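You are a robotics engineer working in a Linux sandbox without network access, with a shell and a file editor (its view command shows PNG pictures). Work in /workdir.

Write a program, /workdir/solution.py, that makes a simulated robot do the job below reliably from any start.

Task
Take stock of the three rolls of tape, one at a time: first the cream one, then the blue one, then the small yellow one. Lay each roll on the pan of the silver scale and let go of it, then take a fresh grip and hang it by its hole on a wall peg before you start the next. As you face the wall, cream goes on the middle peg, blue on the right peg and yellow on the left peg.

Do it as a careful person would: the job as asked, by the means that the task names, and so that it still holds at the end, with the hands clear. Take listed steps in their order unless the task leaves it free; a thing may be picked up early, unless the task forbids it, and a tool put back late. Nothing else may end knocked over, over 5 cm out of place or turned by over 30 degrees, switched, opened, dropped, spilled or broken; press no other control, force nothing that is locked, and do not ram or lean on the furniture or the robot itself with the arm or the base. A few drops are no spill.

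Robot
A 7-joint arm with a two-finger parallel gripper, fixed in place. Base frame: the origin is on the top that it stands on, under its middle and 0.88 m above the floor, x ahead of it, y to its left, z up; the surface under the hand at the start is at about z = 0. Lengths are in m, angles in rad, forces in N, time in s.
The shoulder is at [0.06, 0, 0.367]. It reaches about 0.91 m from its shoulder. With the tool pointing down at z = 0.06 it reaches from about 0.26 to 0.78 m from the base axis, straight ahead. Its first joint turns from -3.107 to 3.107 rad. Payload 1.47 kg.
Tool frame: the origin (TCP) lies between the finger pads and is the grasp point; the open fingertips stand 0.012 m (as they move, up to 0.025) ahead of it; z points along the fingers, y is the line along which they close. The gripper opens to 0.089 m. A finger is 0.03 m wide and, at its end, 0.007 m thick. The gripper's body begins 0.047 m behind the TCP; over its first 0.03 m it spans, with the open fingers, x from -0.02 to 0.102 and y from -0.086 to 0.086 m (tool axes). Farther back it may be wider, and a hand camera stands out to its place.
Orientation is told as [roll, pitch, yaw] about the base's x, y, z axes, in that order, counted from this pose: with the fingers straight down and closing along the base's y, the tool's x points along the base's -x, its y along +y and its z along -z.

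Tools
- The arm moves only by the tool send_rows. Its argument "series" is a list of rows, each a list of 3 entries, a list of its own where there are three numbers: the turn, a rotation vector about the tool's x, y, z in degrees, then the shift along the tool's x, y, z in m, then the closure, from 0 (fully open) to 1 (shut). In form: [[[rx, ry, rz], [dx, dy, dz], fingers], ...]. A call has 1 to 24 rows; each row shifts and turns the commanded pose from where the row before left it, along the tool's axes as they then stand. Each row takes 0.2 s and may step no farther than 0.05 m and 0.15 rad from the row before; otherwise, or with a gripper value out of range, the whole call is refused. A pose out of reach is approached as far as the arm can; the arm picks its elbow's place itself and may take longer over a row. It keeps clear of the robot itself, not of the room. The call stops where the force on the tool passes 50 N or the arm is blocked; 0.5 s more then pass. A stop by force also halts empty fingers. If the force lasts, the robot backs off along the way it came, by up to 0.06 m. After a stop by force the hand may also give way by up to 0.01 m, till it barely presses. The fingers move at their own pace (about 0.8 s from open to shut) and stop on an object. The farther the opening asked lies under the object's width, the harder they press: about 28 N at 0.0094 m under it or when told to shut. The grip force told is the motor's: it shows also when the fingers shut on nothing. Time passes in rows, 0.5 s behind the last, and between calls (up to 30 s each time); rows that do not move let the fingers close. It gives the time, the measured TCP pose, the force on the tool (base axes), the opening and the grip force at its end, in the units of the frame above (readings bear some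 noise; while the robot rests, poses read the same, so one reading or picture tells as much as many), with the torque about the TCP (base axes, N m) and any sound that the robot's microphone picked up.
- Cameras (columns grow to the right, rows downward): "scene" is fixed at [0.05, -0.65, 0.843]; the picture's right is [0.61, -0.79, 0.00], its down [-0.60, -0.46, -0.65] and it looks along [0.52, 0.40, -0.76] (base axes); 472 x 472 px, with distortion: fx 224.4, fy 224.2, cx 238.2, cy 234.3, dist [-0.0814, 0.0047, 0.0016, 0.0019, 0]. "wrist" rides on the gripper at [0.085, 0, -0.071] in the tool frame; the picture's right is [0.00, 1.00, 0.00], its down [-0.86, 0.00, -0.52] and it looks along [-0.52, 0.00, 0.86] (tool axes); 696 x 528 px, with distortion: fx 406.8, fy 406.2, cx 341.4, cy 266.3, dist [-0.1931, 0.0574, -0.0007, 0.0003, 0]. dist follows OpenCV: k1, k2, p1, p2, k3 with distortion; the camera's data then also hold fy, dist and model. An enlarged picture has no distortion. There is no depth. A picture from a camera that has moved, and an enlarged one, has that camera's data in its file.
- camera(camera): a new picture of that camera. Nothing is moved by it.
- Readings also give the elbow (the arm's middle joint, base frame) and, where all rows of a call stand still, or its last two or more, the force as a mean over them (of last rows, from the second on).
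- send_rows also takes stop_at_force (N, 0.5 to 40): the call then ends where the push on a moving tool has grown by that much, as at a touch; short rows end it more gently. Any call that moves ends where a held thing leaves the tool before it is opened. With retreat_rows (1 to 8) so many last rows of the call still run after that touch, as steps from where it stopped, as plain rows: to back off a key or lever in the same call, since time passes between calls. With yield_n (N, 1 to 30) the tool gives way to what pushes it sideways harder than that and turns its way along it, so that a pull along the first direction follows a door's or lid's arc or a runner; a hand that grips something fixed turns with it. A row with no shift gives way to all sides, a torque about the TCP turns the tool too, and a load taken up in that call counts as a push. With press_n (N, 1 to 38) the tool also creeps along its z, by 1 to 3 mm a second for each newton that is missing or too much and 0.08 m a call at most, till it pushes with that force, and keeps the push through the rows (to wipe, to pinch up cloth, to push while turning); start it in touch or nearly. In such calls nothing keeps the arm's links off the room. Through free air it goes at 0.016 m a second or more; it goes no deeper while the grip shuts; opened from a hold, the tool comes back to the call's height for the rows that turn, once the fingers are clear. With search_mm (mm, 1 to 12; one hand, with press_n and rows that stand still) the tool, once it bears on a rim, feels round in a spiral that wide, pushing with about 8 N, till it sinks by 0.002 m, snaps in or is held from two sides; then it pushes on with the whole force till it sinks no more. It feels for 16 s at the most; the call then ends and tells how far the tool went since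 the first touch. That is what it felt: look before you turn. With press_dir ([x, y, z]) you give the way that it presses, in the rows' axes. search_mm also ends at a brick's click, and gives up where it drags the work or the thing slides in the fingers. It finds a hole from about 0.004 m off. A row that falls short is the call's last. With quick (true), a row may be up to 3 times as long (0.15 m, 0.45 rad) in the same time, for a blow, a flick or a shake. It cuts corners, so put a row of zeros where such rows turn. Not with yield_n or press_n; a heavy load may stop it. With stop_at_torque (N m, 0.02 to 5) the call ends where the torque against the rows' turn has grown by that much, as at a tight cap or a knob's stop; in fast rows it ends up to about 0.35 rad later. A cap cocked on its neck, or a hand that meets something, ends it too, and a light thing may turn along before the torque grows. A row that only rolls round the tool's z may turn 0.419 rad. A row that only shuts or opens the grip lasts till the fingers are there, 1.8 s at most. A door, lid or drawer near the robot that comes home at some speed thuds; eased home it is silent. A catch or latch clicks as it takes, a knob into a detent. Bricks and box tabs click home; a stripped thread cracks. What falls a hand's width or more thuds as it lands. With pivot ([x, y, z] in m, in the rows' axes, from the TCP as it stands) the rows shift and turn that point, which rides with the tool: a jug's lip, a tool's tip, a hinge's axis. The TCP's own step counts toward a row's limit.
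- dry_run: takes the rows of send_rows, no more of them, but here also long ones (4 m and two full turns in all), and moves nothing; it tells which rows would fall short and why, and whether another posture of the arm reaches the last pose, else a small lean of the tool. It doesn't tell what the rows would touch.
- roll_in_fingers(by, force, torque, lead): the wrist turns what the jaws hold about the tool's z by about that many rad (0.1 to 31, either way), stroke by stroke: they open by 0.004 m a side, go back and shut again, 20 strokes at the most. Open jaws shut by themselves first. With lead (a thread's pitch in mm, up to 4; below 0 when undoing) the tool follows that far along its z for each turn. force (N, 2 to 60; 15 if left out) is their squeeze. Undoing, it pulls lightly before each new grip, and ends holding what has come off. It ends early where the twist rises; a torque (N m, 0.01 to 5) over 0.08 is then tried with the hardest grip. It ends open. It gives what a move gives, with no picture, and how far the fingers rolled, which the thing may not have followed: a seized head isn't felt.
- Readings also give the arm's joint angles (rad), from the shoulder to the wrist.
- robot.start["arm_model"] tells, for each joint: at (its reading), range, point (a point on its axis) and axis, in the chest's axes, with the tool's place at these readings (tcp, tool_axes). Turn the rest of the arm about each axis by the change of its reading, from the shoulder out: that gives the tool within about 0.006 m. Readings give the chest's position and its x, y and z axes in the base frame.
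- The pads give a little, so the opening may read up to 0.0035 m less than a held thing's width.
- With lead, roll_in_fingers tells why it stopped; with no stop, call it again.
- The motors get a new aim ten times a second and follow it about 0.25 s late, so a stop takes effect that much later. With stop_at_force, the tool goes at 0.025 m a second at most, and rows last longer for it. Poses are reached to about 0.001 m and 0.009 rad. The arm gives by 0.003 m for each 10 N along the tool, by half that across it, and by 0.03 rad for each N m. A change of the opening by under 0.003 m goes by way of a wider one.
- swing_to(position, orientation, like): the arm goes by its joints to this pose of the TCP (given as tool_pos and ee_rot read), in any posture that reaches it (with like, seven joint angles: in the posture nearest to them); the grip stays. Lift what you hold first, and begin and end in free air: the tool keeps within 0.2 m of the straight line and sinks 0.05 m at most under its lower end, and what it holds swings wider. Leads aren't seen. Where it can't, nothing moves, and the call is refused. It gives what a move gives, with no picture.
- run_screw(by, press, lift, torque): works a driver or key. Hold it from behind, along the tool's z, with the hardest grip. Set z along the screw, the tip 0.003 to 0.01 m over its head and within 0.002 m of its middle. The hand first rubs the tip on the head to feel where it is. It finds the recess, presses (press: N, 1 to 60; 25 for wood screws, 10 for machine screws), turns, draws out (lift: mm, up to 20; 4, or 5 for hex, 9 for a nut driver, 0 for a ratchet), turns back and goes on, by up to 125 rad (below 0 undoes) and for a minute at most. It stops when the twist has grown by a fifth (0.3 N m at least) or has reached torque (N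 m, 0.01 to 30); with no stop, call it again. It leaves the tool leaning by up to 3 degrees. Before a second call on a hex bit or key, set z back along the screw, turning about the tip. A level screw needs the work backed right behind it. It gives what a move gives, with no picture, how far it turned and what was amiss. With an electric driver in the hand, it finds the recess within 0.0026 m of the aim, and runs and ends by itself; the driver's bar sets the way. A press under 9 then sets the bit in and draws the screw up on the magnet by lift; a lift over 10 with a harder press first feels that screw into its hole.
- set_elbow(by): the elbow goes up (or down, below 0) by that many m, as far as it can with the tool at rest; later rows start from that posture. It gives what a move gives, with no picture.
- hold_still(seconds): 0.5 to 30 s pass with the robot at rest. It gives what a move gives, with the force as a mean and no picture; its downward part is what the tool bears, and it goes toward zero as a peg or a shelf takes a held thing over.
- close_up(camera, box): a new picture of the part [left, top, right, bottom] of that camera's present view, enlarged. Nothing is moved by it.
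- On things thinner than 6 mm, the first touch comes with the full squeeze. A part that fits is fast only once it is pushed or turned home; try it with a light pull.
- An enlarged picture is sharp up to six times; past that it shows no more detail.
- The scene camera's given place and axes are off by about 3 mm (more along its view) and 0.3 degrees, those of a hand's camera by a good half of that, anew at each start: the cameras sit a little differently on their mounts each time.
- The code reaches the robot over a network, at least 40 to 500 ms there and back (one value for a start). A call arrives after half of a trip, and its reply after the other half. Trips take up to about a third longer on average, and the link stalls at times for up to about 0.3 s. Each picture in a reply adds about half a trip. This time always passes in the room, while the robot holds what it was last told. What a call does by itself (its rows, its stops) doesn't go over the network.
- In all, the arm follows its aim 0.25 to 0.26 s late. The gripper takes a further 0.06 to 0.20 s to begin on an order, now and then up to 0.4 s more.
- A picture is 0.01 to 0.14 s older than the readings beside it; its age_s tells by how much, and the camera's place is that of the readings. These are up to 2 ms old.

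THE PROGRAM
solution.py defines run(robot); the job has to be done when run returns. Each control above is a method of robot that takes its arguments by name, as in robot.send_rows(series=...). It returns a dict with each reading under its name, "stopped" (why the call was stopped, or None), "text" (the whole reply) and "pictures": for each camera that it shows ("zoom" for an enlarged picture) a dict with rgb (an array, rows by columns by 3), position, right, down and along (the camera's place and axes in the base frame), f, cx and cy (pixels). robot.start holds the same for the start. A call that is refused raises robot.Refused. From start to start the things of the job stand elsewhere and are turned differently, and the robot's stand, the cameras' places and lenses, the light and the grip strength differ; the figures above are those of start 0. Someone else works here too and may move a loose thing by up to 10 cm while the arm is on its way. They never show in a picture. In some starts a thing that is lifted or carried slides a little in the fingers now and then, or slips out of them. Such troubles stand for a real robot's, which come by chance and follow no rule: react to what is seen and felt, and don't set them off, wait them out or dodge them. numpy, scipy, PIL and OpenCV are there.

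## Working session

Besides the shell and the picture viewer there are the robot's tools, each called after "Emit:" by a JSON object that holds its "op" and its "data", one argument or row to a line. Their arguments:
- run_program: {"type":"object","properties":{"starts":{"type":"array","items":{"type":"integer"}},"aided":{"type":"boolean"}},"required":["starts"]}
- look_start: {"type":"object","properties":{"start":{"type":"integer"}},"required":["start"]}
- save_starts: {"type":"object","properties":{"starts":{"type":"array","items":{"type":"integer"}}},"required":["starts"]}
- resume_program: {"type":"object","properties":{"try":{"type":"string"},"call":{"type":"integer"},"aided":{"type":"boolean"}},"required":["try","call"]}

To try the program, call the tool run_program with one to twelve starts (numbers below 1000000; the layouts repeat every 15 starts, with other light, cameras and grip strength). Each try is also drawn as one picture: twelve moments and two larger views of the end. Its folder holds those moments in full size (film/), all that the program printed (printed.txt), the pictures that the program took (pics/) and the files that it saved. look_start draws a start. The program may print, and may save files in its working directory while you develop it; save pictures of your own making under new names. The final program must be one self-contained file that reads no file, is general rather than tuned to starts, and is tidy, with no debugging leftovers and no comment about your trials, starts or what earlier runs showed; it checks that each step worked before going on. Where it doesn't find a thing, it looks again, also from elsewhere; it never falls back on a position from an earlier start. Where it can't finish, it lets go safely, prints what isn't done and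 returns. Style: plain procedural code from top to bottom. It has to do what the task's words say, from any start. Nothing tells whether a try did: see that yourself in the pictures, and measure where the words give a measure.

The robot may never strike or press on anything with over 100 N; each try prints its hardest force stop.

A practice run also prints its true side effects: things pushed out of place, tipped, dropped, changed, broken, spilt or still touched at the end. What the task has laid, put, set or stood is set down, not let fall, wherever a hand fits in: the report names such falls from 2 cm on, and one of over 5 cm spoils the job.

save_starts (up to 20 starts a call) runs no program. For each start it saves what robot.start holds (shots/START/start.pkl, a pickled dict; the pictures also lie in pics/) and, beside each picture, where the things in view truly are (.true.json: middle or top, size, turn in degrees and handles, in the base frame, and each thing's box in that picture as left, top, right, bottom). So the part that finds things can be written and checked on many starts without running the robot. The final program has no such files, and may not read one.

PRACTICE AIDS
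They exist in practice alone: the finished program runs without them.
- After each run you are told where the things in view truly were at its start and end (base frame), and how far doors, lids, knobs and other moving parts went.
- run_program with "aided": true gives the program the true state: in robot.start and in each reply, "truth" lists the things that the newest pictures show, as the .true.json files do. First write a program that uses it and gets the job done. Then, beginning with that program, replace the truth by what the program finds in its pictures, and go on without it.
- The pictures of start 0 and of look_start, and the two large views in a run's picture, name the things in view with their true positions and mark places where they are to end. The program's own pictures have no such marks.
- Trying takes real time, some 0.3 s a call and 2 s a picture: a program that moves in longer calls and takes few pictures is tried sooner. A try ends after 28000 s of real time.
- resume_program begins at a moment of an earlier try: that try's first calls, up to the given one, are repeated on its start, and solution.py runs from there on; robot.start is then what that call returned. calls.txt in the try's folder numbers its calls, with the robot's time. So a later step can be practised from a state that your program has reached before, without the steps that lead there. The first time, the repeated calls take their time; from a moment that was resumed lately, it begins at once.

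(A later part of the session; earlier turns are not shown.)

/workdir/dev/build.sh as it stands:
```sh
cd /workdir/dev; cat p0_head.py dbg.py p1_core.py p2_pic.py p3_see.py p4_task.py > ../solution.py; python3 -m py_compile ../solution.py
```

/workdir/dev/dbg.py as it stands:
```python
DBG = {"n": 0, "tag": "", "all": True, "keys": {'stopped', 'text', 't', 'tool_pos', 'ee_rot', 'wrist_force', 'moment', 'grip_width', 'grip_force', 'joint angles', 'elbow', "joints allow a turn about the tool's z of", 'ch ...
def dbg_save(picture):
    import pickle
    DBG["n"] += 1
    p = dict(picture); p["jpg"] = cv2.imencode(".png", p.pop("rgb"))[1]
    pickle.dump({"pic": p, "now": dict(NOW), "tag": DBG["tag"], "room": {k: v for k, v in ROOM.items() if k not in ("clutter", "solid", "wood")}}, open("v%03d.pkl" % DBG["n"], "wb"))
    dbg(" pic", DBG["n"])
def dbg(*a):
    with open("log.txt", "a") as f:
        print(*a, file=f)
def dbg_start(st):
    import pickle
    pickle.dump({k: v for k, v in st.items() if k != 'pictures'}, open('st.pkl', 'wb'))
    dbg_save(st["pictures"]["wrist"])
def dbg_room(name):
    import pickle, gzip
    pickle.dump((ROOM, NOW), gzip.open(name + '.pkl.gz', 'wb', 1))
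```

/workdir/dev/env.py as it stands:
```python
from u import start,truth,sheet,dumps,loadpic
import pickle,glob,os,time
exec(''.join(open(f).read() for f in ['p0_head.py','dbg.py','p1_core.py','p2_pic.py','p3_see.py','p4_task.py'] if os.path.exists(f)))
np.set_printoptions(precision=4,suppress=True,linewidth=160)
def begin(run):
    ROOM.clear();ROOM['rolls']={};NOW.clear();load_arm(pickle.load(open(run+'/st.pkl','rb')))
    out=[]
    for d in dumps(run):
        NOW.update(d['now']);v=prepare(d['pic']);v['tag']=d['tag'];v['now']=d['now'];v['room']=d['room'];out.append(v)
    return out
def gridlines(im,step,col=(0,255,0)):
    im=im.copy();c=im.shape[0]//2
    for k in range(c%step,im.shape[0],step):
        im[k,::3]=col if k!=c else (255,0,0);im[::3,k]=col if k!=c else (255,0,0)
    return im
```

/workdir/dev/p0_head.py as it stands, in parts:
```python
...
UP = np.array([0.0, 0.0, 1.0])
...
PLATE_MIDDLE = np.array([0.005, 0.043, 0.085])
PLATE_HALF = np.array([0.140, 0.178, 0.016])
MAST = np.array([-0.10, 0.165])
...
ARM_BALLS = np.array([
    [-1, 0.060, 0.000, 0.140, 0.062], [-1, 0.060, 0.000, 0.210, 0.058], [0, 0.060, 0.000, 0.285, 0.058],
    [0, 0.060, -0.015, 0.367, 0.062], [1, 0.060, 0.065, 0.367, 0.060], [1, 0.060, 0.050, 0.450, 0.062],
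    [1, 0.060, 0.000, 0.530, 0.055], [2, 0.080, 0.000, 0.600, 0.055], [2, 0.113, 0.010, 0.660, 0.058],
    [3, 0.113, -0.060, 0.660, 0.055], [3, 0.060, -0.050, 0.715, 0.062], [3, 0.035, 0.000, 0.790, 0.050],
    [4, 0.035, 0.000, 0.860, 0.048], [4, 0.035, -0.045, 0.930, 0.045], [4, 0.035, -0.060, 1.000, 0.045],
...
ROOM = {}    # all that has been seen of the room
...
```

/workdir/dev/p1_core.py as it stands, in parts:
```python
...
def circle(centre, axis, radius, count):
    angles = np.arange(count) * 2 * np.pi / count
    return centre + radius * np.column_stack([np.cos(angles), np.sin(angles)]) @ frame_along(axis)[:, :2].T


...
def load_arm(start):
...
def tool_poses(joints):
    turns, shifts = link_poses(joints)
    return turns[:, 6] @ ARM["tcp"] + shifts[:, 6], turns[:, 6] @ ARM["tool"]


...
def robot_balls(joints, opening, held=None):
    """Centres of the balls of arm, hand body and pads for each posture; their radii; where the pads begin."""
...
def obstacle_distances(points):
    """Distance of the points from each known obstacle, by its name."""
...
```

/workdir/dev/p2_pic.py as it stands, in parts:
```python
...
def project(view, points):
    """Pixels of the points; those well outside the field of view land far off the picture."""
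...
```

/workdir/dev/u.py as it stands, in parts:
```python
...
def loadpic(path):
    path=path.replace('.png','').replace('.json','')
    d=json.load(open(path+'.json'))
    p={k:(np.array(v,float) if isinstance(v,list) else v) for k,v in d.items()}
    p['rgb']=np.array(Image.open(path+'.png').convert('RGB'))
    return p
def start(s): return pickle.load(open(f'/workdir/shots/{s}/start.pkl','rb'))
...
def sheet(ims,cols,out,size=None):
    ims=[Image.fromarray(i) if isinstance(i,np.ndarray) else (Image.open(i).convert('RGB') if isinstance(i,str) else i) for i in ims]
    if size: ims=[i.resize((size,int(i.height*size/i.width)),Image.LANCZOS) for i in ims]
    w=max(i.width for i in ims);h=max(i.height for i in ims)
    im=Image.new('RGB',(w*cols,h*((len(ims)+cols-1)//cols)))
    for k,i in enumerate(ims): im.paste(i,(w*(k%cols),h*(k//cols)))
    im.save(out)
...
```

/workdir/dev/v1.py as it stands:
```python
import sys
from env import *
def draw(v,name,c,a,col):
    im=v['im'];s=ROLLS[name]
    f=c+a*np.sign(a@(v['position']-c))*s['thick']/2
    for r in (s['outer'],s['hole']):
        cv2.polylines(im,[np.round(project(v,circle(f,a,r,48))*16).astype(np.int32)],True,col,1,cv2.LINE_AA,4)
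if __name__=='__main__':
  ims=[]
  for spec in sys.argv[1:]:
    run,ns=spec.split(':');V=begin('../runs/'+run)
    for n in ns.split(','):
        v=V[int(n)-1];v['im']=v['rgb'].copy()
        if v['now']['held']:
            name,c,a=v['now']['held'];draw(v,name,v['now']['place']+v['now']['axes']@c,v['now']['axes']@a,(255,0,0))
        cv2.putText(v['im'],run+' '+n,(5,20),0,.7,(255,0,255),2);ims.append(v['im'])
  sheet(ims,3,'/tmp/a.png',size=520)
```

```bash
cd /workdir/dev; cat > t8.py <<'E'
from env import *
import gzip,re
for run in sorted(glob.glob('../runs/00[89]*')):
    L=open(run+'/log.txt').read().split('\n')
    if not any('refused' in l for l in L): continue
    load_arm(pickle.load(open(run+'/st.pkl','rb')))
    R,N=pickle.load(gzip.open(run+'/room_cream_1.pkl.gz'));ROOM.clear();ROOM.update(R);ROOM['rolls']={}
    last=''
    for l in L:
        if l.startswith('  t '): last=l
        if l.startswith('refused'):
            q=np.array(eval(l[l.index('['):]))
            p,a=tool_poses(q);c,r,fp=robot_balls(q,0.02)
            d={k:(v-r[6:]).min() for k,v in obstacle_distances(c[:,6:]).items()}
            k=sorted(d,key=d.get)[:2]
            fh=len(ARM_BALLS);ap=[]
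            for near, far in ((slice(0, 8), slice(13, None)), (slice(8, 14), slice(fh, None))):
                ap.append((np.linalg.norm(c[:, near, None] - c[:, None, far], axis=-1) - r[near, None] - r[far]).min())
            print(run[-7:],last.split('[')[1][:24],'->',p[0].round(3),'z',a[0][:,2].round(2),q,[(x,round(d[x],3)) for x in k],np.round(ap,3))
E
python t8.py
```

```text
_start2 -0.0009, -0.4017, 0.5611 -> [ 0.073 -0.398  0.585] z [-0.32 -0.67 -0.67] [-1.11 -0.72 -0.1   2.23 -0.73  1.09  2.54] [('mast', np.float64(-0.034)), (('peg', 2), np.float64(0.136))] [0.214 0.099]
_start2 -0.0009, -0.4017, 0.5611 -> [ 0.074 -0.398  0.584] z [-0.32 -0.67 -0.67] [-1.09 -0.72 -0.11  2.23 -0.74  1.1   2.54] [('mast', np.float64(-0.034)), (('peg', 2), np.float64(0.136))] [0.214 0.099]
_start2 -0.0009, -0.4017, 0.5611 -> [ 0.033 -0.389  0.606] z [-0.35 -0.69 -0.63] [-1.3  -0.78 -0.06  2.25 -0.66  1.01  2.37] [('mast', np.float64(-0.039)), (('peg', 2), np.float64(0.145))] [0.212 0.1  ]
_start2 0.2957, -0.2117, 0.1375] -> [ 0.377 -0.248  0.147] z [ 0.28 -0.23 -0.93] [-0.44  0.07 -0.14  2.78  0.33 -0.08  0.24] [('low things', np.float64(0.081)), ('clutter', np.float64(0.088))] [0.109 0.087]
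_start2 0.2957, -0.2117, 0.1375] -> [ 0.422 -0.3    0.21 ] z [ 0.42 -0.38 -0.82] [-0.54  0.05 -0.05  2.69  0.39 -0.21  0.4 ] [('clutter', np.float64(0.096)), ('mast', np.float64(0.143))] [0.131 0.083]
_start2 0.2957, -0.2117, 0.1375] -> [ 0.394 -0.306  0.189] z [ 0.37 -0.39 -0.84] [-0.54  0.08 -0.08  2.73  0.41 -0.25  0.12] [('clutter', np.float64(0.074)), ('low things', np.float64(0.123))] [0.119 0.081]
_start2 0.2957, -0.2117, 0.1375] -> [ 0.346 -0.293  0.171] z [ 0.31 -0.34 -0.89] [-0.59  0.01 -0.12  2.83  0.3  -0.18  0.13] [('clutter', np.float64(0.065)), ('low things', np.float64(0.105))] [0.097 0.084]
_start2 0.2957, -0.2117, 0.1375] -> [ 0.336 -0.277  0.165] z [ 0.31 -0.34 -0.89] [-0.47 -0.01 -0.22  2.89  0.3  -0.22  0.05] [('clutter', np.float64(0.072)), ('low things', np.float64(0.1))] [0.08  0.082]
_start2 0.2957, -0.2117, 0.1375] -> [ 0.386 -0.333  0.21 ] z [ 0.38 -0.46 -0.81] [-0.55  0.06 -0.1   2.71  0.49 -0.28 -0.19] [('clutter', np.float64(0.082)), ('mast', np.float64(0.144))] [0.121 0.08 ]
start11 0.2727, -0.3132, 0.5651] -> [ 0.154 -0.301  0.6  ] z [-0.37 -0.79 -0.48] [-1.69 -1.16  0.48  2.43 -0.24  0.96  1.71] [('mast', np.float64(0.082)), (('peg', 1), np.float64(0.203))] [0.186 0.101]
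_start3 0.4487, -0.4092, 0.4443] -> [ 0.461 -0.411  0.448] z [-0.38 -0.56  0.74] [-0.15  0.85 -0.35  1.69 -1.82  2.12 -0.22] [(('peg', 0), np.float64(0.038)), ('wall', np.float64(0.114))] [0.248 0.063]
_start3 0.4487, -0.4092, 0.4443] -> [ 0.446 -0.41   0.445] z [-0.25 -0.63  0.74] [-0.1   0.73 -0.39  1.92 -1.9   2.05 -0.01] [(('peg', 0), np.float64(0.039)), ('clutter', np.float64(0.104))] [0.237 0.067]
_start3 0.4487, -0.4092, 0.4443] -> [ 0.457 -0.412  0.451] z [-0.58 -0.61  0.55] [-0.2   0.82 -0.25  1.53 -1.65  2.1  -0.05] [(('peg', 0), np.float64(0.036)), ('wall', np.float64(0.12))] [0.255 0.064]
_start3 0.4487, -0.4092, 0.4443] -> [ 0.444 -0.412  0.44 ] z [-0.25 -0.63  0.73] [-0.13  0.73 -0.36  1.92 -1.91  2.06 -0.02] [(('peg', 0), np.float64(0.035)), ('clutter', np.float64(0.1))] [0.237 0.067]
_start3 0.4487, -0.4092, 0.4443] -> [ 0.463 -0.411  0.443] z [-0.37 -0.56  0.74] [-0.14  0.86 -0.36  1.69 -1.81  2.11 -0.21] [(('peg', 0), np.float64(0.039)), ('clutter', np.float64(0.113))] [0.248 0.064]
_start3 0.4487, -0.4092, 0.4443] -> [ 0.457 -0.412  0.451] z [-0.58 -0.61  0.55] [-0.2   0.82 -0.25  1.53 -1.65  2.1  -0.05] [(('peg', 0), np.float64(0.036)), ('wall', np.float64(0.12))] [0.255 0.064]
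_start3 0.4487, -0.4092, 0.4443] -> [ 0.432 -0.412  0.441] z [ 0.12 -0.58  0.81] [-0.2   0.61 -0.4   2.25 -2.35  2.13 -0.06] [(('peg', 0), np.float64(0.039)), ('clutter', np.float64(0.087))] [0.214 0.063]
_start6 0.2314, -0.1658, 0.1346] -> [ 0.435 -0.313  0.198] z [ 0.34 -0.33 -0.88] [-0.1   0.13 -0.53  2.57  0.27 -0.03  0.95] [('clutter', np.float64(0.067)), ('low things', np.float64(0.132))] [0.161 0.089]
_start6 0.2314, -0.1658, 0.1346] -> [ 0.399 -0.308  0.197] z [ 0.32 -0.27 -0.91] [-0.26  0.03 -0.44  2.64  0.23  0.04  0.75] [('clutter', np.float64(0.066)), ('low things', np.float64(0.131))] [0.146 0.091]
_start7 0.4691, -0.1264, 0.1827] -> [ 0.501 -0.175  0.319] z [ 0.69 -0.41 -0.59] [-0.37 -0.15  0.26  2.75  0.76 -0.46 -0.52] [('mast', np.float64(0.113)), ('clutter', np.float64(0.192))] [0.097 0.072]
_start7 0.2943, -0.1012, 0.131]  -> [ 0.496 -0.291  0.289] z [ 0.59 -0.49 -0.64] [-0.37  0.05 -0.06  2.61  0.5  -0.43 -1.73] [('clutter', np.float64(0.141)), ('mast', np.float64(0.142))] [0.147 0.073]
_start7 0.2943, -0.1012, 0.131]  -> [ 0.456 -0.2    0.195] z [ 0.44 -0.23 -0.87] [-0.3   0.01 -0.1   2.74  0.28 -0.13 -1.67] [('clutter', np.float64(0.076)), ('low things', np.float64(0.129))] [0.123 0.085]
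_start7 0.2943, -0.1012, 0.131]  -> [ 0.449 -0.194  0.207] z [ 0.43 -0.19 -0.88] [-0.36 -0.07 -0.05  2.75  0.29 -0.03 -1.03] [('clutter', np.float64(0.091)), ('mast', np.float64(0.125))] [0.12  0.089]
_start7 0.2943, -0.1012, 0.131]  -> [ 0.531 -0.316  0.314] z [ 0.6  -0.55 -0.58] [-0.33  0.14 -0.07  2.45  0.65 -0.46 -1.64] [('mast', np.float64(0.155)), ('clutter', np.float64(0.165))] [0.17  0.072]
_start7 0.2943, -0.1012, 0.131]  -> [ 0.531 -0.315  0.313] z [ 0.6  -0.55 -0.58] [-0.3   0.14 -0.1   2.45  0.65 -0.45 -1.83] [('mast', np.float64(0.155)), ('clutter', np.float64(0.164))] [0.17  0.072]
_start7 0.2943, -0.1012, 0.131]  -> [ 0.529 -0.316  0.315] z [ 0.6  -0.55 -0.58] [-0.31  0.13 -0.09  2.45  0.67 -0.44 -1.06] [('mast', np.float64(0.154)), ('clutter', np.float64(0.161))] [0.17  0.072]
_start7 0.4232, -0.1814, 0.195]  -> [ 0.487 -0.284  0.28 ] z [ 0.58 -0.47 -0.66] [-0.37  0.03 -0.07  2.64  0.47 -0.4   0.05] [('clutter', np.float64(0.133)), ('mast', np.float64(0.139))] [0.141 0.074]
_start7 0.4232, -0.1814, 0.195]  -> [ 0.48  -0.272  0.238] z [ 0.52 -0.45 -0.73] [-0.26  0.11 -0.12  2.63  0.62 -0.39 -0.09] [('clutter', np.float64(0.102)), ('mast', np.float64(0.15))] [0.137 0.075]
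_start8 0.4857, -0.1417, 0.2173] -> [ 0.53  -0.281  0.345] z [ 0.62 -0.6  -0.51] [-0.53  0.08  0.29  2.46  0.94 -0.58 -2.09] [('clutter', np.float64(0.138)), ('mast', np.float64(0.147))] [0.146 0.066]
_start8 0.4857, -0.1417, 0.2173] -> [ 0.525 -0.293  0.335] z [ 0.58 -0.63 -0.51] [-0.27  0.12  0.01  2.45  0.94 -0.6  -1.85] [('clutter', np.float64(0.134)), (('peg', 0), np.float64(0.142))] [0.161 0.065]
_start8 0.4857, -0.1417, 0.2173] -> [ 0.503 -0.277  0.336] z [ 0.63 -0.55 -0.55] [-0.49 -0.02  0.18  2.59  0.77 -0.5  -1.98] [('mast', np.float64(0.132)), ('clutter', np.float64(0.138))] [0.131 0.07 ]
_start8 0.4857, -0.1417, 0.2173] -> [ 0.505 -0.288  0.337] z [ 0.62 -0.59 -0.52] [-0.52  0.03  0.21  2.57  0.77 -0.58 -1.78] [('clutter', np.float64(0.136)), ('mast', np.float64(0.14))] [0.134 0.066]
_start9 0.4385, -0.0774, 0.1717] -> [ 0.454 -0.261  0.257] z [ 0.52 -0.35 -0.78] [-0.5  -0.06  0.13  2.61  1.1  -0.15 -1.06] [('clutter', np.float64(0.083)), ('mast', np.float64(0.126))] [0.119 0.085]
```

```bash
cd /workdir/dev; cat > t9.py <<'E'
from env import *
import gzip,re
for run in sorted(glob.glob('../runs/00[89]*')):
    load_arm(pickle.load(open(run+'/st.pkl','rb')))
    R,N=pickle.load(gzip.open(run+'/room_cream_1.pkl.gz'));ROOM.clear();ROOM.update(R);ROOM['rolls']={}
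    for f in sorted(glob.glob(run+'/v*.pkl')):
            D=pickle.load(open(f,'rb'));q=D['now']['joints']
            p,a=tool_poses(q);c,r,fp=robot_balls(q,0.02)
            d={k:(v-r[6:]).min() for k,v in obstacle_distances(c[:,6:]).items()}
            if min(d['mast'],d['mast head'])<0.035: print(f,q,round(d['mast'],3),round(d['mast head'],3))
E
python t9.py; sed -n 1,40p ../runs/008_start2/log.txt | cut -c1-120
```

```text
../runs/008_start2/v007.pkl [-0.799 -0.946 -0.574  2.239 -0.656  1.058  2.339] -0.068 0.261
../runs/009_start11/v006.pkl [-1.496 -1.079  0.403  2.416 -0.443  1.025  1.869] 0.027 0.288
../runs/009_start3/v007.pkl [-0.691 -0.867 -1.072  2.051  0.199  1.131 -2.536] -0.026 0.31
../runs/009_start4/v031.pkl [-0.209 -0.675  0.065  2.737 -1.347  1.089  1.075] 0.027 0.28
../runs/009_start4/v032.pkl [-0.18  -0.614  0.103  2.801 -1.372  1.103  1.232] 0.035 0.274
../runs/009_start6/v005.pkl [ 1.073 -0.805  0.168  2.225  0.649  1.721 -1.901] 0.034 0.204
../runs/009_start6/v009.pkl [-0.737 -1.066 -0.496  2.44  -0.902  0.96   2.272] -0.067 0.287
../runs/009_start8/v008.pkl [-0.641 -1.138 -0.499  2.459 -0.693  0.969 -1.283] -0.043 0.3
  t 0.0 [0.4466, -0.1985, 0.5558] 0.0884 [-0.4, -0.1, 0.9]  
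 pic 1
  t 1.4 [0.277, -0.2467, 0.5279] 0.0884 [0.2, 0.2, 1.0]  
 pic 2
  t 3.8 [0.3747, -0.0947, 0.5849] 0.0884 [-0.1, 0.3, 0.4]  
  t 4.9 [0.3759, 0.0235, 0.5242] 0.0884 [-1.1, 0.4, -0.2]  
 pic 3
  t 7.2 [0.3398, 0.1287, 0.5396] 0.0884 [0.9, 0.6, 0.2]  
  t 8.4 [0.2702, 0.2125, 0.5538] 0.0884 [-0.6, -0.1, 0.4]  
  t 9.7 [0.2625, 0.2682, 0.5296] 0.0884 [-0.5, -0.2, -0.2]  
 pic 4
scale [ 0.23  -0.214  0.018] -0.4 1.73 [np.float32(0.005264106), np.float32(0.050678212)]
roll cream (array([ 0.4475, -0.2327,  0.0125]), np.float64(0.67))
roll blue (array([ 0.1039, -0.4443,  0.0125]), np.float64(0.84))
roll yellow (array([ 0.599 , -0.22  ,  0.0095]), np.float64(0.73))
  t 20.1 [0.4321, -0.0007, 0.547] 0.0884 [-0.6, -1.3, -0.3]  
  t 21.4 [0.3837, -0.2933, 0.5893] 0.0884 [0.0, -0.1, 0.4]  
 pic 5
  t 23.6 [0.2673, -0.3044, 0.6082] 0.0884 [0.8, 0.6, -1.1]  
  t 25.0 [0.1551, -0.3045, 0.6009] 0.0884 [-0.7, 0.1, 0.3]  
 pic 6
pegs [-0.2008  0.0085  0.4414  0.2008] [[0.056 0.053 0.028]]
  t 27.3 [-0.0009, -0.4017, 0.5611] 0.0884 [-0.8, 0.5, -0.2]  
 pic 7
refused it found no way there; nothing moved [-1.11, -0.72, -0.1, 2.23, -0.73, 1.09, 2.54]
refused it found no way there; nothing moved [-1.09, -0.72, -0.11, 2.23, -0.74, 1.1, 2.54]
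refused it found no way there; nothing moved [-1.3, -0.78, -0.06, 2.25, -0.66, 1.01, 2.37]
  t 29.9 [0.2038, -0.3976, 0.4298] 0.0884 [0.7, 0.0, -0.2]  
  t 31.4 [0.2792, -0.2182, 0.1749] 0.0884 [-0.3, -0.6, 0.2]  
  t 32.7 [0.2223, -0.3491, 0.3251] 0.0884 [0.2, -1.1, 0.2]  
  t 34.7 [0.129, -0.3834, 0.4919] 0.0884 [0.0, -0.8, -0.3]  
 pic 8
  t 36.0 [0.3094, -0.3766, 0.4915] 0.0884 [0.0, -0.4, 0.0]  
 pic 9
  t 38.8 [0.3562, -0.3838, 0.5222] 0.0884 [-0.3, -0.1, -0.9]  
  t 40.6 [0.3984, -0.3778, 0.5332] 0.0884 [0.0, -0.3, 0.5]  
 pic 10
pegs [-0.2014  0.0091  0.44    0.2017] [[0.06  0.054 0.059]]
== cream 
  t 43.3 [0.4466, -0.2328, 0.2264] 0.0884 [0.0, -0.1, 0.0]  
```

```bash
cd /workdir/runs; ls 008_start2/film; python -c "
import sys; sys.path.insert(0,'../dev')
from u import *
import glob
sheet([sorted(glob.glob(r+'/film/*.png'))[1] for r in ['008_start2','009_start0','009_start1','009_start4','009_start10','009_start8']],3,'/tmp/a.png')"
```

```text
00_0s.png
01_25s.png
02_45s.png
03_64s.png
04_81s.png
05_99s.png
06_117s.png
07_139s.png
08_168s.png
09_202s.png
10_239s.png
11_274s.png
```

View /tmp/a.png

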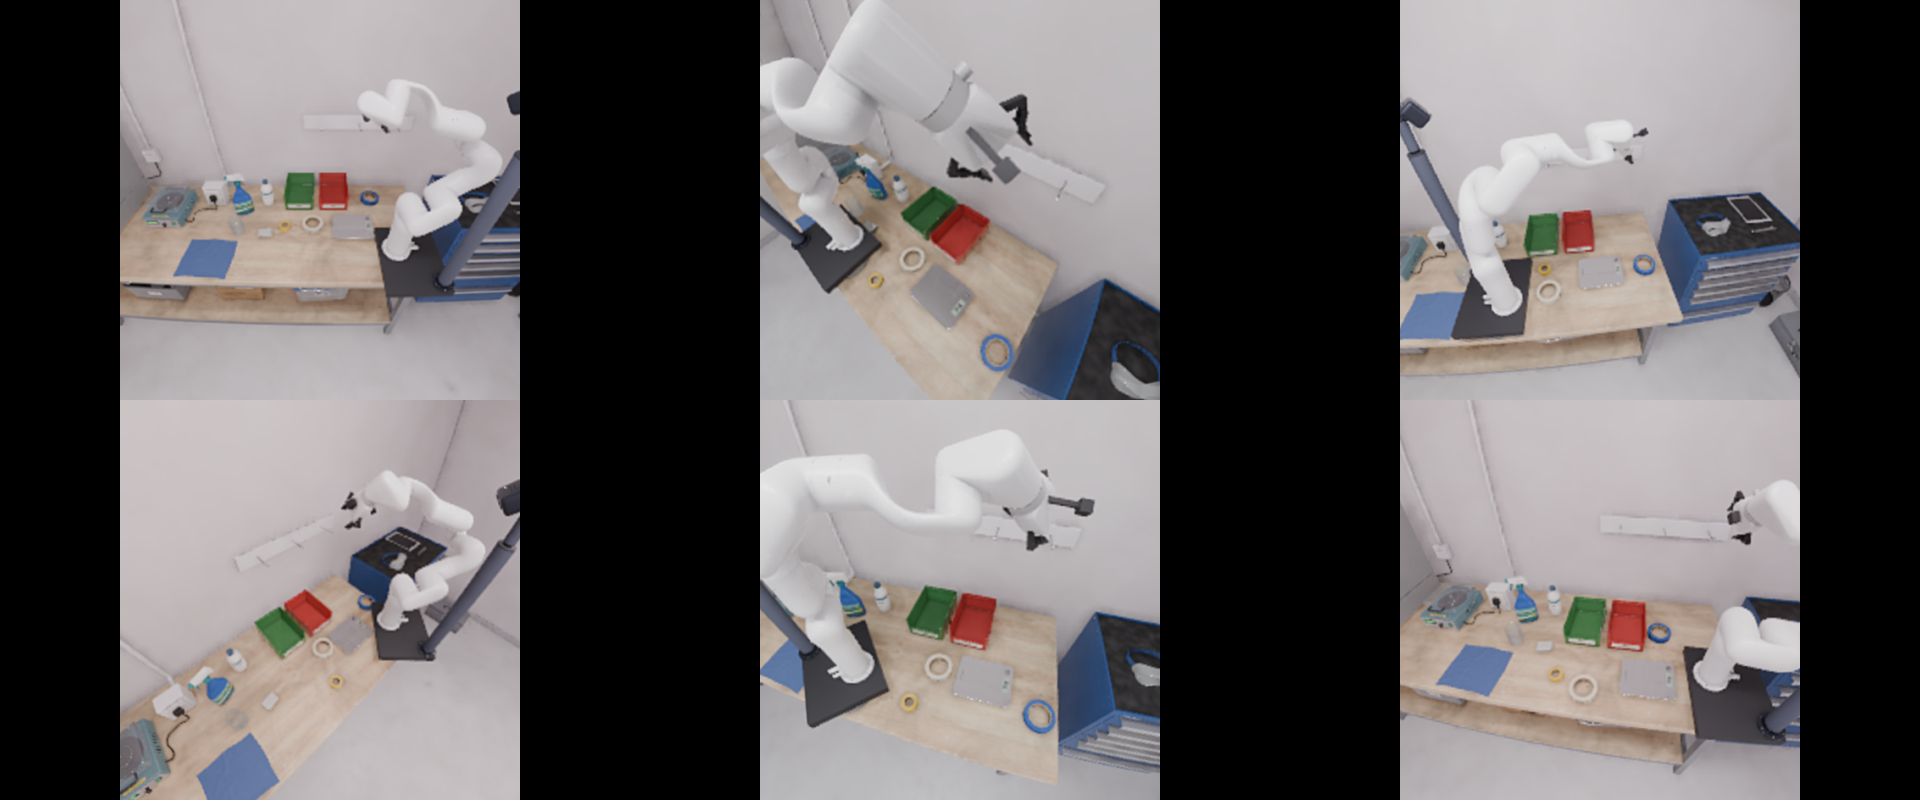

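```bash
cd /workdir/dev; cat > t10.py <<'E'
from env import *
ims=[]
for s in (2,3,6,1,4,8):
    p=loadpic(f'../shots/{s}/pics/000_scene');p['axes']=np.array([p['right'],p['down'],p['along']])
    im=cv2.resize(p['rgb'],None,fx=2,fy=2,interpolation=cv2.INTER_CUBIC)
    for z in (0.1,0.3,0.5,0.7):
        cv2.polylines(im,[np.round(project(p,circle(np.r_[MAST,z],UP,.04,20))*2+.5).astype(np.int32)],True,(255,0,0))
    c=PLATE_MIDDLE+PLATE_HALF*np.array([[1,1,1],[1,-1,1],[-1,-1,1],[-1,1,1]])
    cv2.polylines(im,[np.round(project(p,c)*2+.5).astype(np.int32)],True,(0,255,0))
    ims.append(im)
sheet(ims,3,'/tmp/a.png',size=620)
E
python t10.py
```

```text
(no output)
```

View /tmp/a.png

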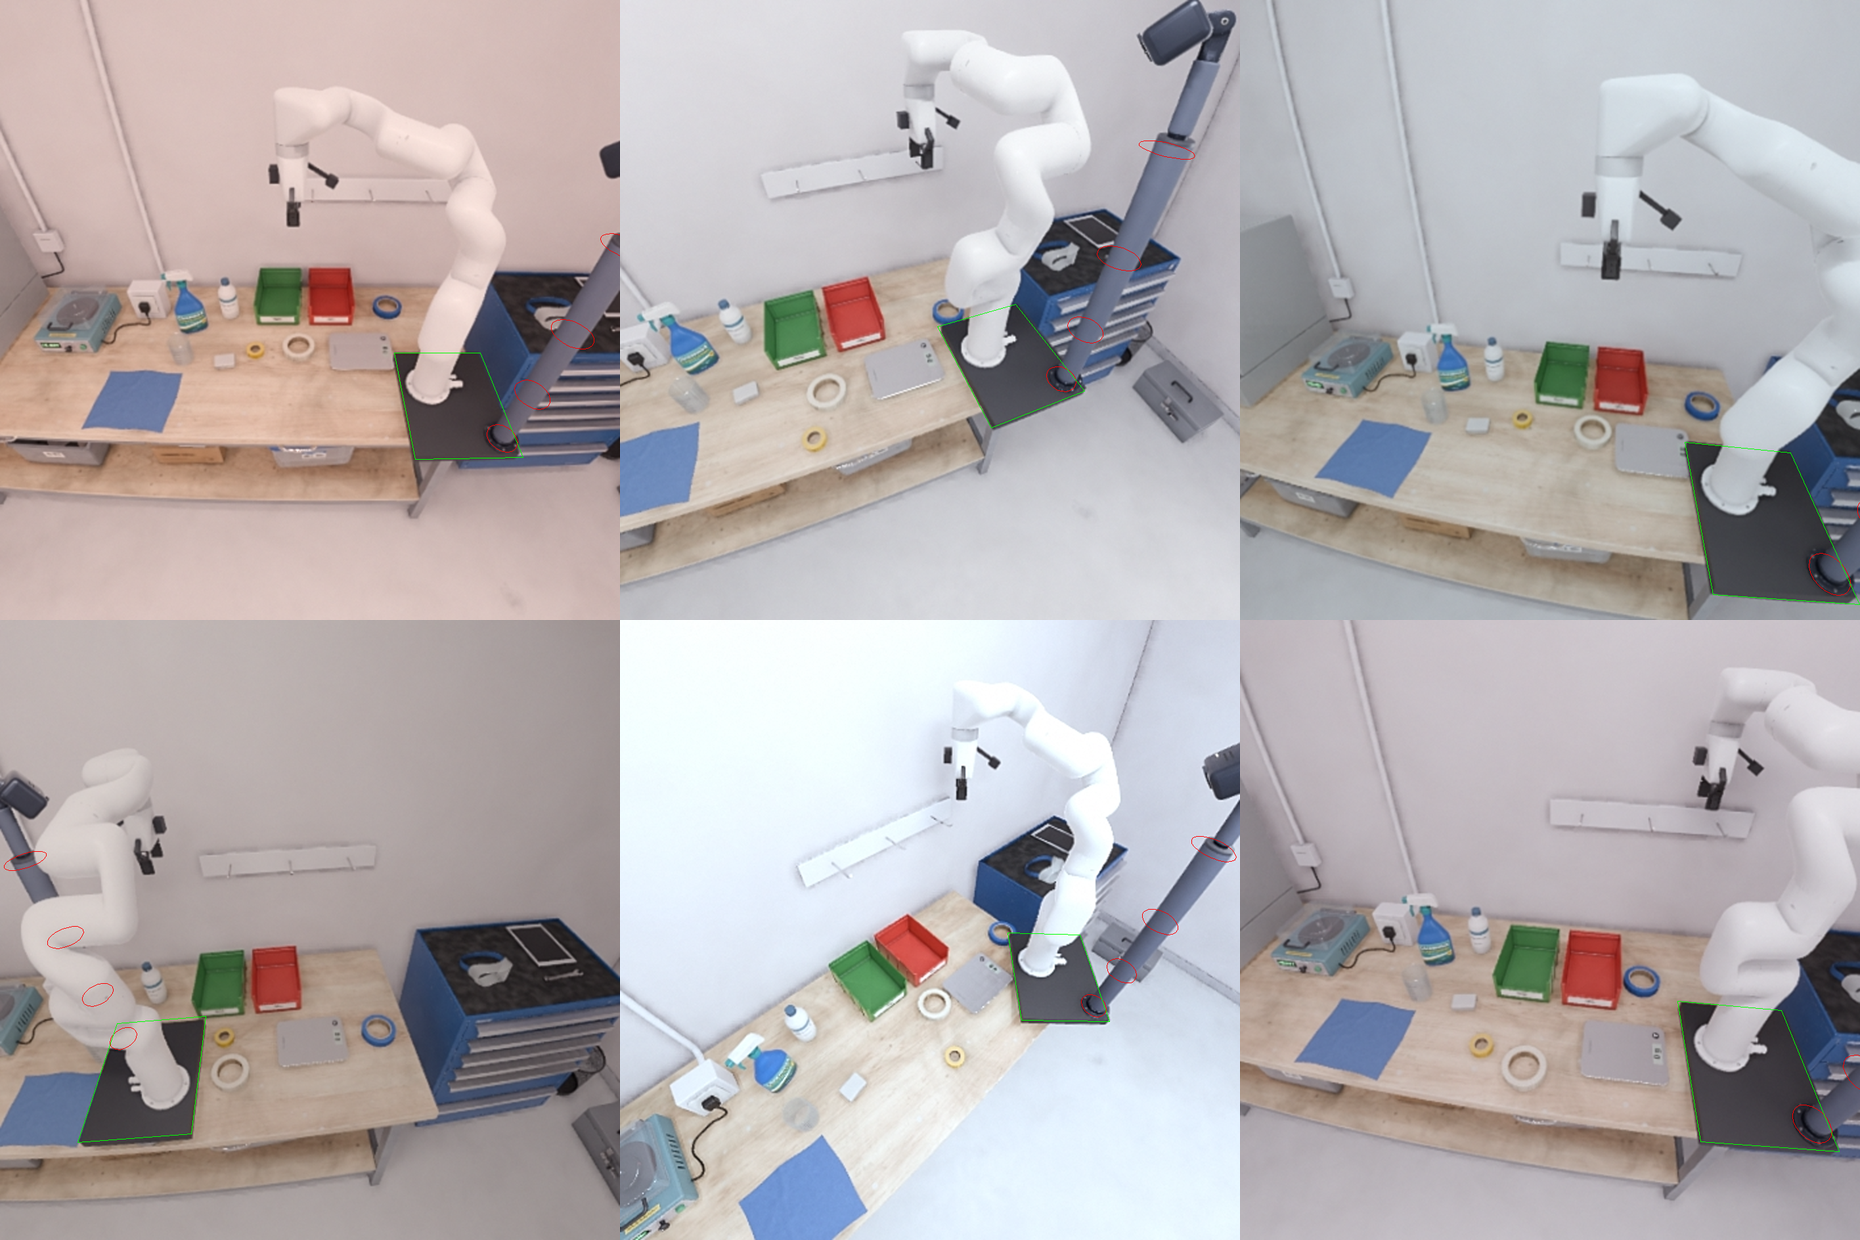

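```bash
cd /workdir/dev; cat > t9.py <<'E'
from env import *
run='../runs/008_start2'
st=pickle.load(open(run+'/st.pkl','rb'));load_arm(st)
print(st['elbow'],st['joint angles']);print(robot_balls(np.array(st['joint angles']),.02)[0][0,6:12])
print(st['text'])
for n in (6,7,8):
    D=pickle.load(open(run+'/v%03d.pkl'%n,'rb'));q=D['now']['joints'];print(q,tool_poses(q)[0],D['now']['place'])
    print(robot_balls(q,.02)[0][0,6:12])
E
python t9.py
```

```text
[0.0932, -0.0128, 0.6617] [-0.574, -0.054, 0.096, 1.436, 0.005, 1.759, 2.663]
[[ 0.0527  0.0048  0.5298]
 [ 0.0672 -0.0024  0.6007]
 [ 0.0984 -0.0069  0.6624]
 [ 0.0656 -0.0688  0.6624]
 [ 0.1095 -0.0799  0.7247]
 [ 0.1938 -0.0671  0.7631]]
t: 0.0
tool_pos: [0.4466, -0.1985, 0.5558]
ee_rot: [0.0, 0.0, 0.0]
wrist_force: [-0.4, -0.1, 0.9]
moment: [0.0, 0.0, -0.01]
grip_width: 0.0884
grip_force: 0.0
joint angles: [-0.574, -0.054, 0.096, 1.436, 0.005, 1.759, 2.663]
elbow: [0.0932, -0.0128, 0.6617]
chest position: [-0.0, -0.0001, 0.3672]
chest axes: [[1.0, -0.0002, 0.0], [0.0002, 1.0, 0.0], [0.0, 0.0, 1.0]]
[ 0.068 -0.923 -0.237  2.3   -1.288  1.943  2.494] [[ 0.1552 -0.3047  0.6008]] [ 0.1551 -0.3045  0.6009]
[[-0.0695 -0.0088  0.4654]
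 [-0.1132 -0.0164  0.5232]
 [-0.1403 -0.0163  0.5869]
 [-0.1462 -0.0847  0.573 ]
 [-0.1018 -0.0899  0.6357]
 [-0.0295 -0.0534  0.6825]]
[-0.799 -0.946 -0.574  2.239 -0.656  1.058  2.339] [[-0.0013 -0.4019  0.562 ]] [-0.0009 -0.4017  0.5611]
[[-0.032   0.0946  0.4624]
 [-0.0725  0.1207  0.5171]
 [-0.0997  0.135   0.579 ]
 [-0.1572  0.1107  0.5475]
 [-0.1568  0.0631  0.6081]
 [-0.104   0.011   0.6651]]
[-1.799 -1.051  0.478  2.81  -0.887  0.274  1.7  ] [[ 0.1289 -0.3836  0.4925]] [ 0.129  -0.3834  0.4919]
[[0.0921 0.1375 0.4481]
 [0.1128 0.186  0.4982]
 [0.1453 0.2193 0.5494]
 [0.0808 0.2186 0.5767]
 [0.1068 0.1531 0.6079]
 [0.157  0.0755 0.5938]]
```

```bash
cd /workdir; sed -n 14,26p runs/009_start3/calls.txt; grep -n -B3 -A1 'pic 7$' runs/009_start3/log.txt | cut -c1-100; cat > solution.py <<'E'
import numpy as np
def run(robot):
    print(robot.start.get('joint angles'), robot.start.get('elbow'))
    r=robot.hold_still(seconds=0.5); print(r['text'])
    robot.camera(camera='scene')
E
```

```text
14 23.7 s swing_to
15 23.8 s camera
16 26.2 s swing_to
17 28.9 s swing_to
18 30.6 s swing_to
19 30.6 s camera
20 32.0 s swing_to
21 33.9 s swing_to
22 35.7 s swing_to
23 35.8 s camera
24 37.0 s swing_to
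25 37.0 s camera
26 38.9 s swing_to
25-  t 28.9 [0.128, -0.3638, 0.6258] 0.0885 [-0.2, 0.0, 0.1]  
26-off plan [-0.01 -1.52 -0.61  2.21 -0.82  1.18 -1.19] [-0.529 -1.148 -0.642  2.269 -0.157  0.897 -
27-  t 30.6 [-0.0351, -0.4223, 0.5329] 0.0885 [0.2, -0.3, 0.5]  
28: pic 7
29-  t 32.0 [0.0815, -0.4302, 0.5883] 0.0885 [0.7, 1.1, -0.2]  
```

Emit:
{"op": "resume_program", "data": {
  "try": "009_start3",
  "call": 18
}}

```text
start 3: the program ran to its end; ended at 32 s after 2 calls; force stops 0; side effects: none; picture: runs/010_start3/film.png
truly, at the start (base frame, m): masking tape middle [0.516, -0.081, 0.013], turned -155.0 degrees; parts scale pan top [0.298, -0.086, 0.018], turned -90.0 degrees; middle wall peg top [0.25, -0.53, 0.443], turned 180.0 degrees; masking tape middle [0.057, -0.26, 0.013], turned -95.0 degrees; insulating tape middle [0.57, 0.049, 0.01], turned 170.0 degrees; left wall peg top [0.45, -0.53, 0.443], turned 180.0 degrees
truly, at the end (base frame, m): masking tape middle [0.516, -0.081, 0.013], turned -155.0 degrees; parts scale pan top [0.298, -0.086, 0.018], turned -90.0 degrees; middle wall peg top [0.25, -0.53, 0.443], turned 180.0 degrees; masking tape middle [0.057, -0.26, 0.013], turned -95.0 degrees; right wall peg top [0.05, -0.53, 0.443], turned 180.0 degrees; insulating tape middle [0.57, 0.049, 0.01], turned 170.0 degrees; left wall peg top [0.45, -0.53, 0.443], turned 180.0 degrees
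[-0.691, -0.867, -1.072, 2.051, 0.199, 1.131, -2.536] [-0.1302, 0.0967, 0.5756]
t: 31.6
tool_pos: [-0.0342, -0.4223, 0.5327]
ee_rot: [0.997, 0.232, -2.278]
wrist_force: [-0.7, 0.0, 0.1]
mean force: [0.12, 0.01, 0.01]
moment: [0.0, 0.02, -0.01]
grip_width: 0.0885
grip_force: 0.0
joint angles: [-0.693, -0.867, -1.07, 2.051, 0.197, 1.129, -2.534]
elbow: [-0.1302, 0.0967, 0.5756]
chest position: [-0.0001, 0.0, 0.3669]
chest axes: [[1.0, 0.0, 0.0], [0.0, 1.0, 0.0], [0.0, 0.0, 1.0]]
```

View /workdir/runs/010_start3/film.png

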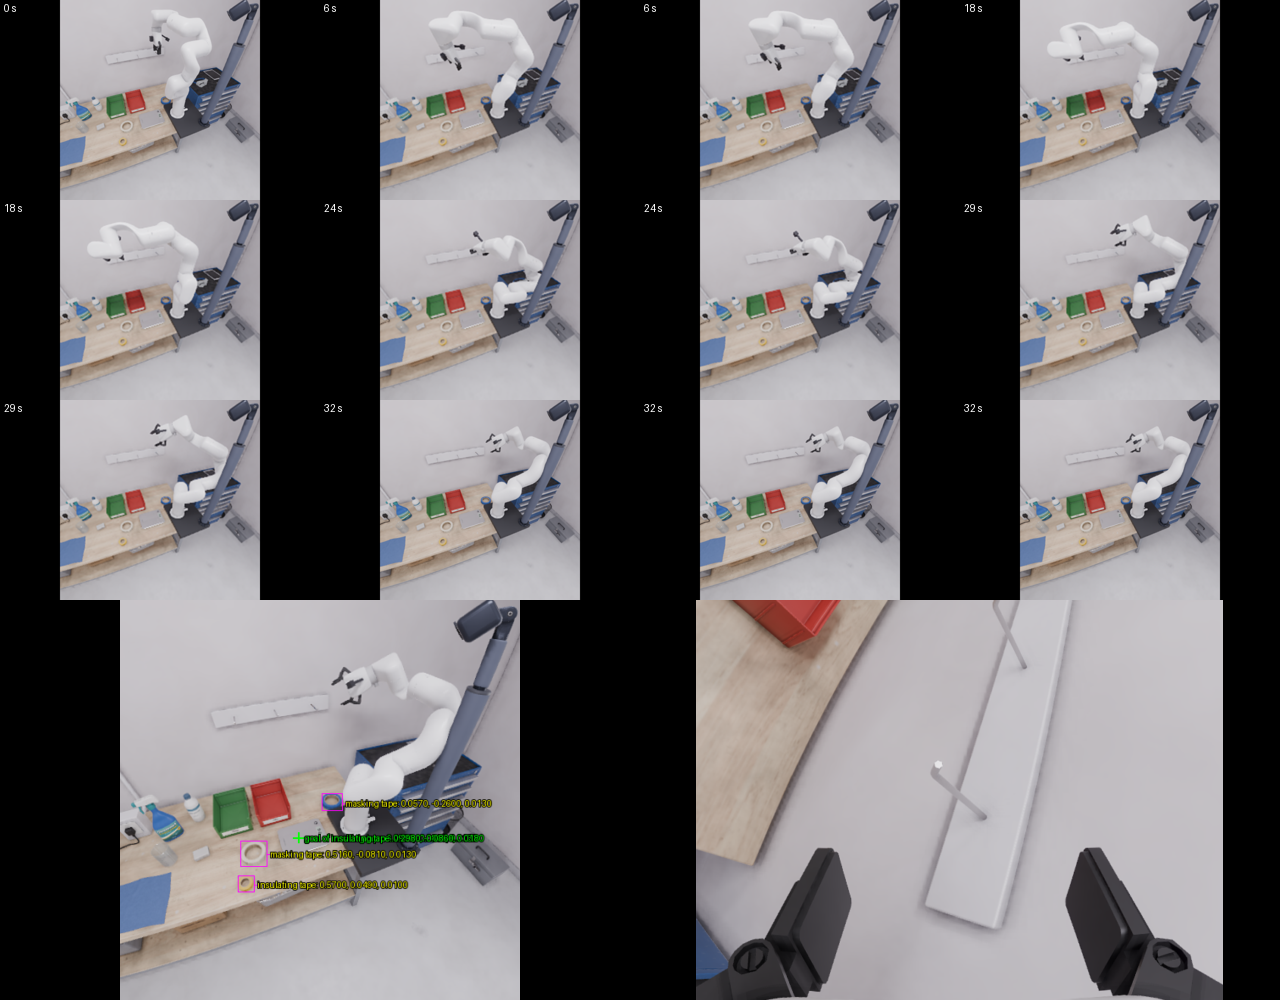

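```bash
cd /workdir/dev; sh build.sh
```

```text
(no output)
```

```bash
cd /workdir/dev; for s in 4 6 7; do grep -B1 '^load' ../runs/009_start$s/log.txt | grep -v '^--' | paste - - | awk -v s=$s '{print s,$2,$4,$5}' | tr '\n' ';'; echo; done; python v1.py 009_start4:14,18,19,29,30 009_start6:28,29 009_start5:22,23
```

```text
4 14 cream 0.58;4 15 cream 0.65;4 18 cream 0.24;4 19 cream 0.60;4 20 cream 0.60;4 25 blue 0.75;4 26 blue 0.61;4 29 blue 0.48;4 30 blue 0.63;4 31 blue 0.64;4 36 yellow 0.82;4 37 yellow 0.86;4 38 yellow 0.84;4 39 yellow 0.84;4 40 yellow 0.84;4 43 yellow 0.77;4 44 yellow 0.37;4 45 yellow 0.38;4 49 yellow 0.78;4 50 yellow 0.77;4 51 yellow 0.76;
6 16 cream 0.56;6 17 cream 0.58;6 20 cream 0.52;6 21 cream 0.59;6 26 blue 0.82;6 27 blue 0.88;6 30 blue 0.44;6 31 blue 0.67;6 32 blue 0.77;6 40 yellow 0.79;6 41 yellow 0.75;6 44 yellow 0.80;6 45 yellow 0.79;6 46 yellow 0.77;
7 14 cream 0.63;7 15 cream 0.60;7 16 cream 0.58;7 19 cream 0.53;7 20 cream 0.63;7 26 blue 0.87;7 27 blue 0.82;7 28 blue 0.81;7 31 blue 0.46;7 32 blue 0.78;7 33 blue 0.76;7 38 yellow 0.77;7 39 yellow 0.75;7 42 yellow 0.77;7 46 yellow 0.65;7 47 yellow 0.80;
```

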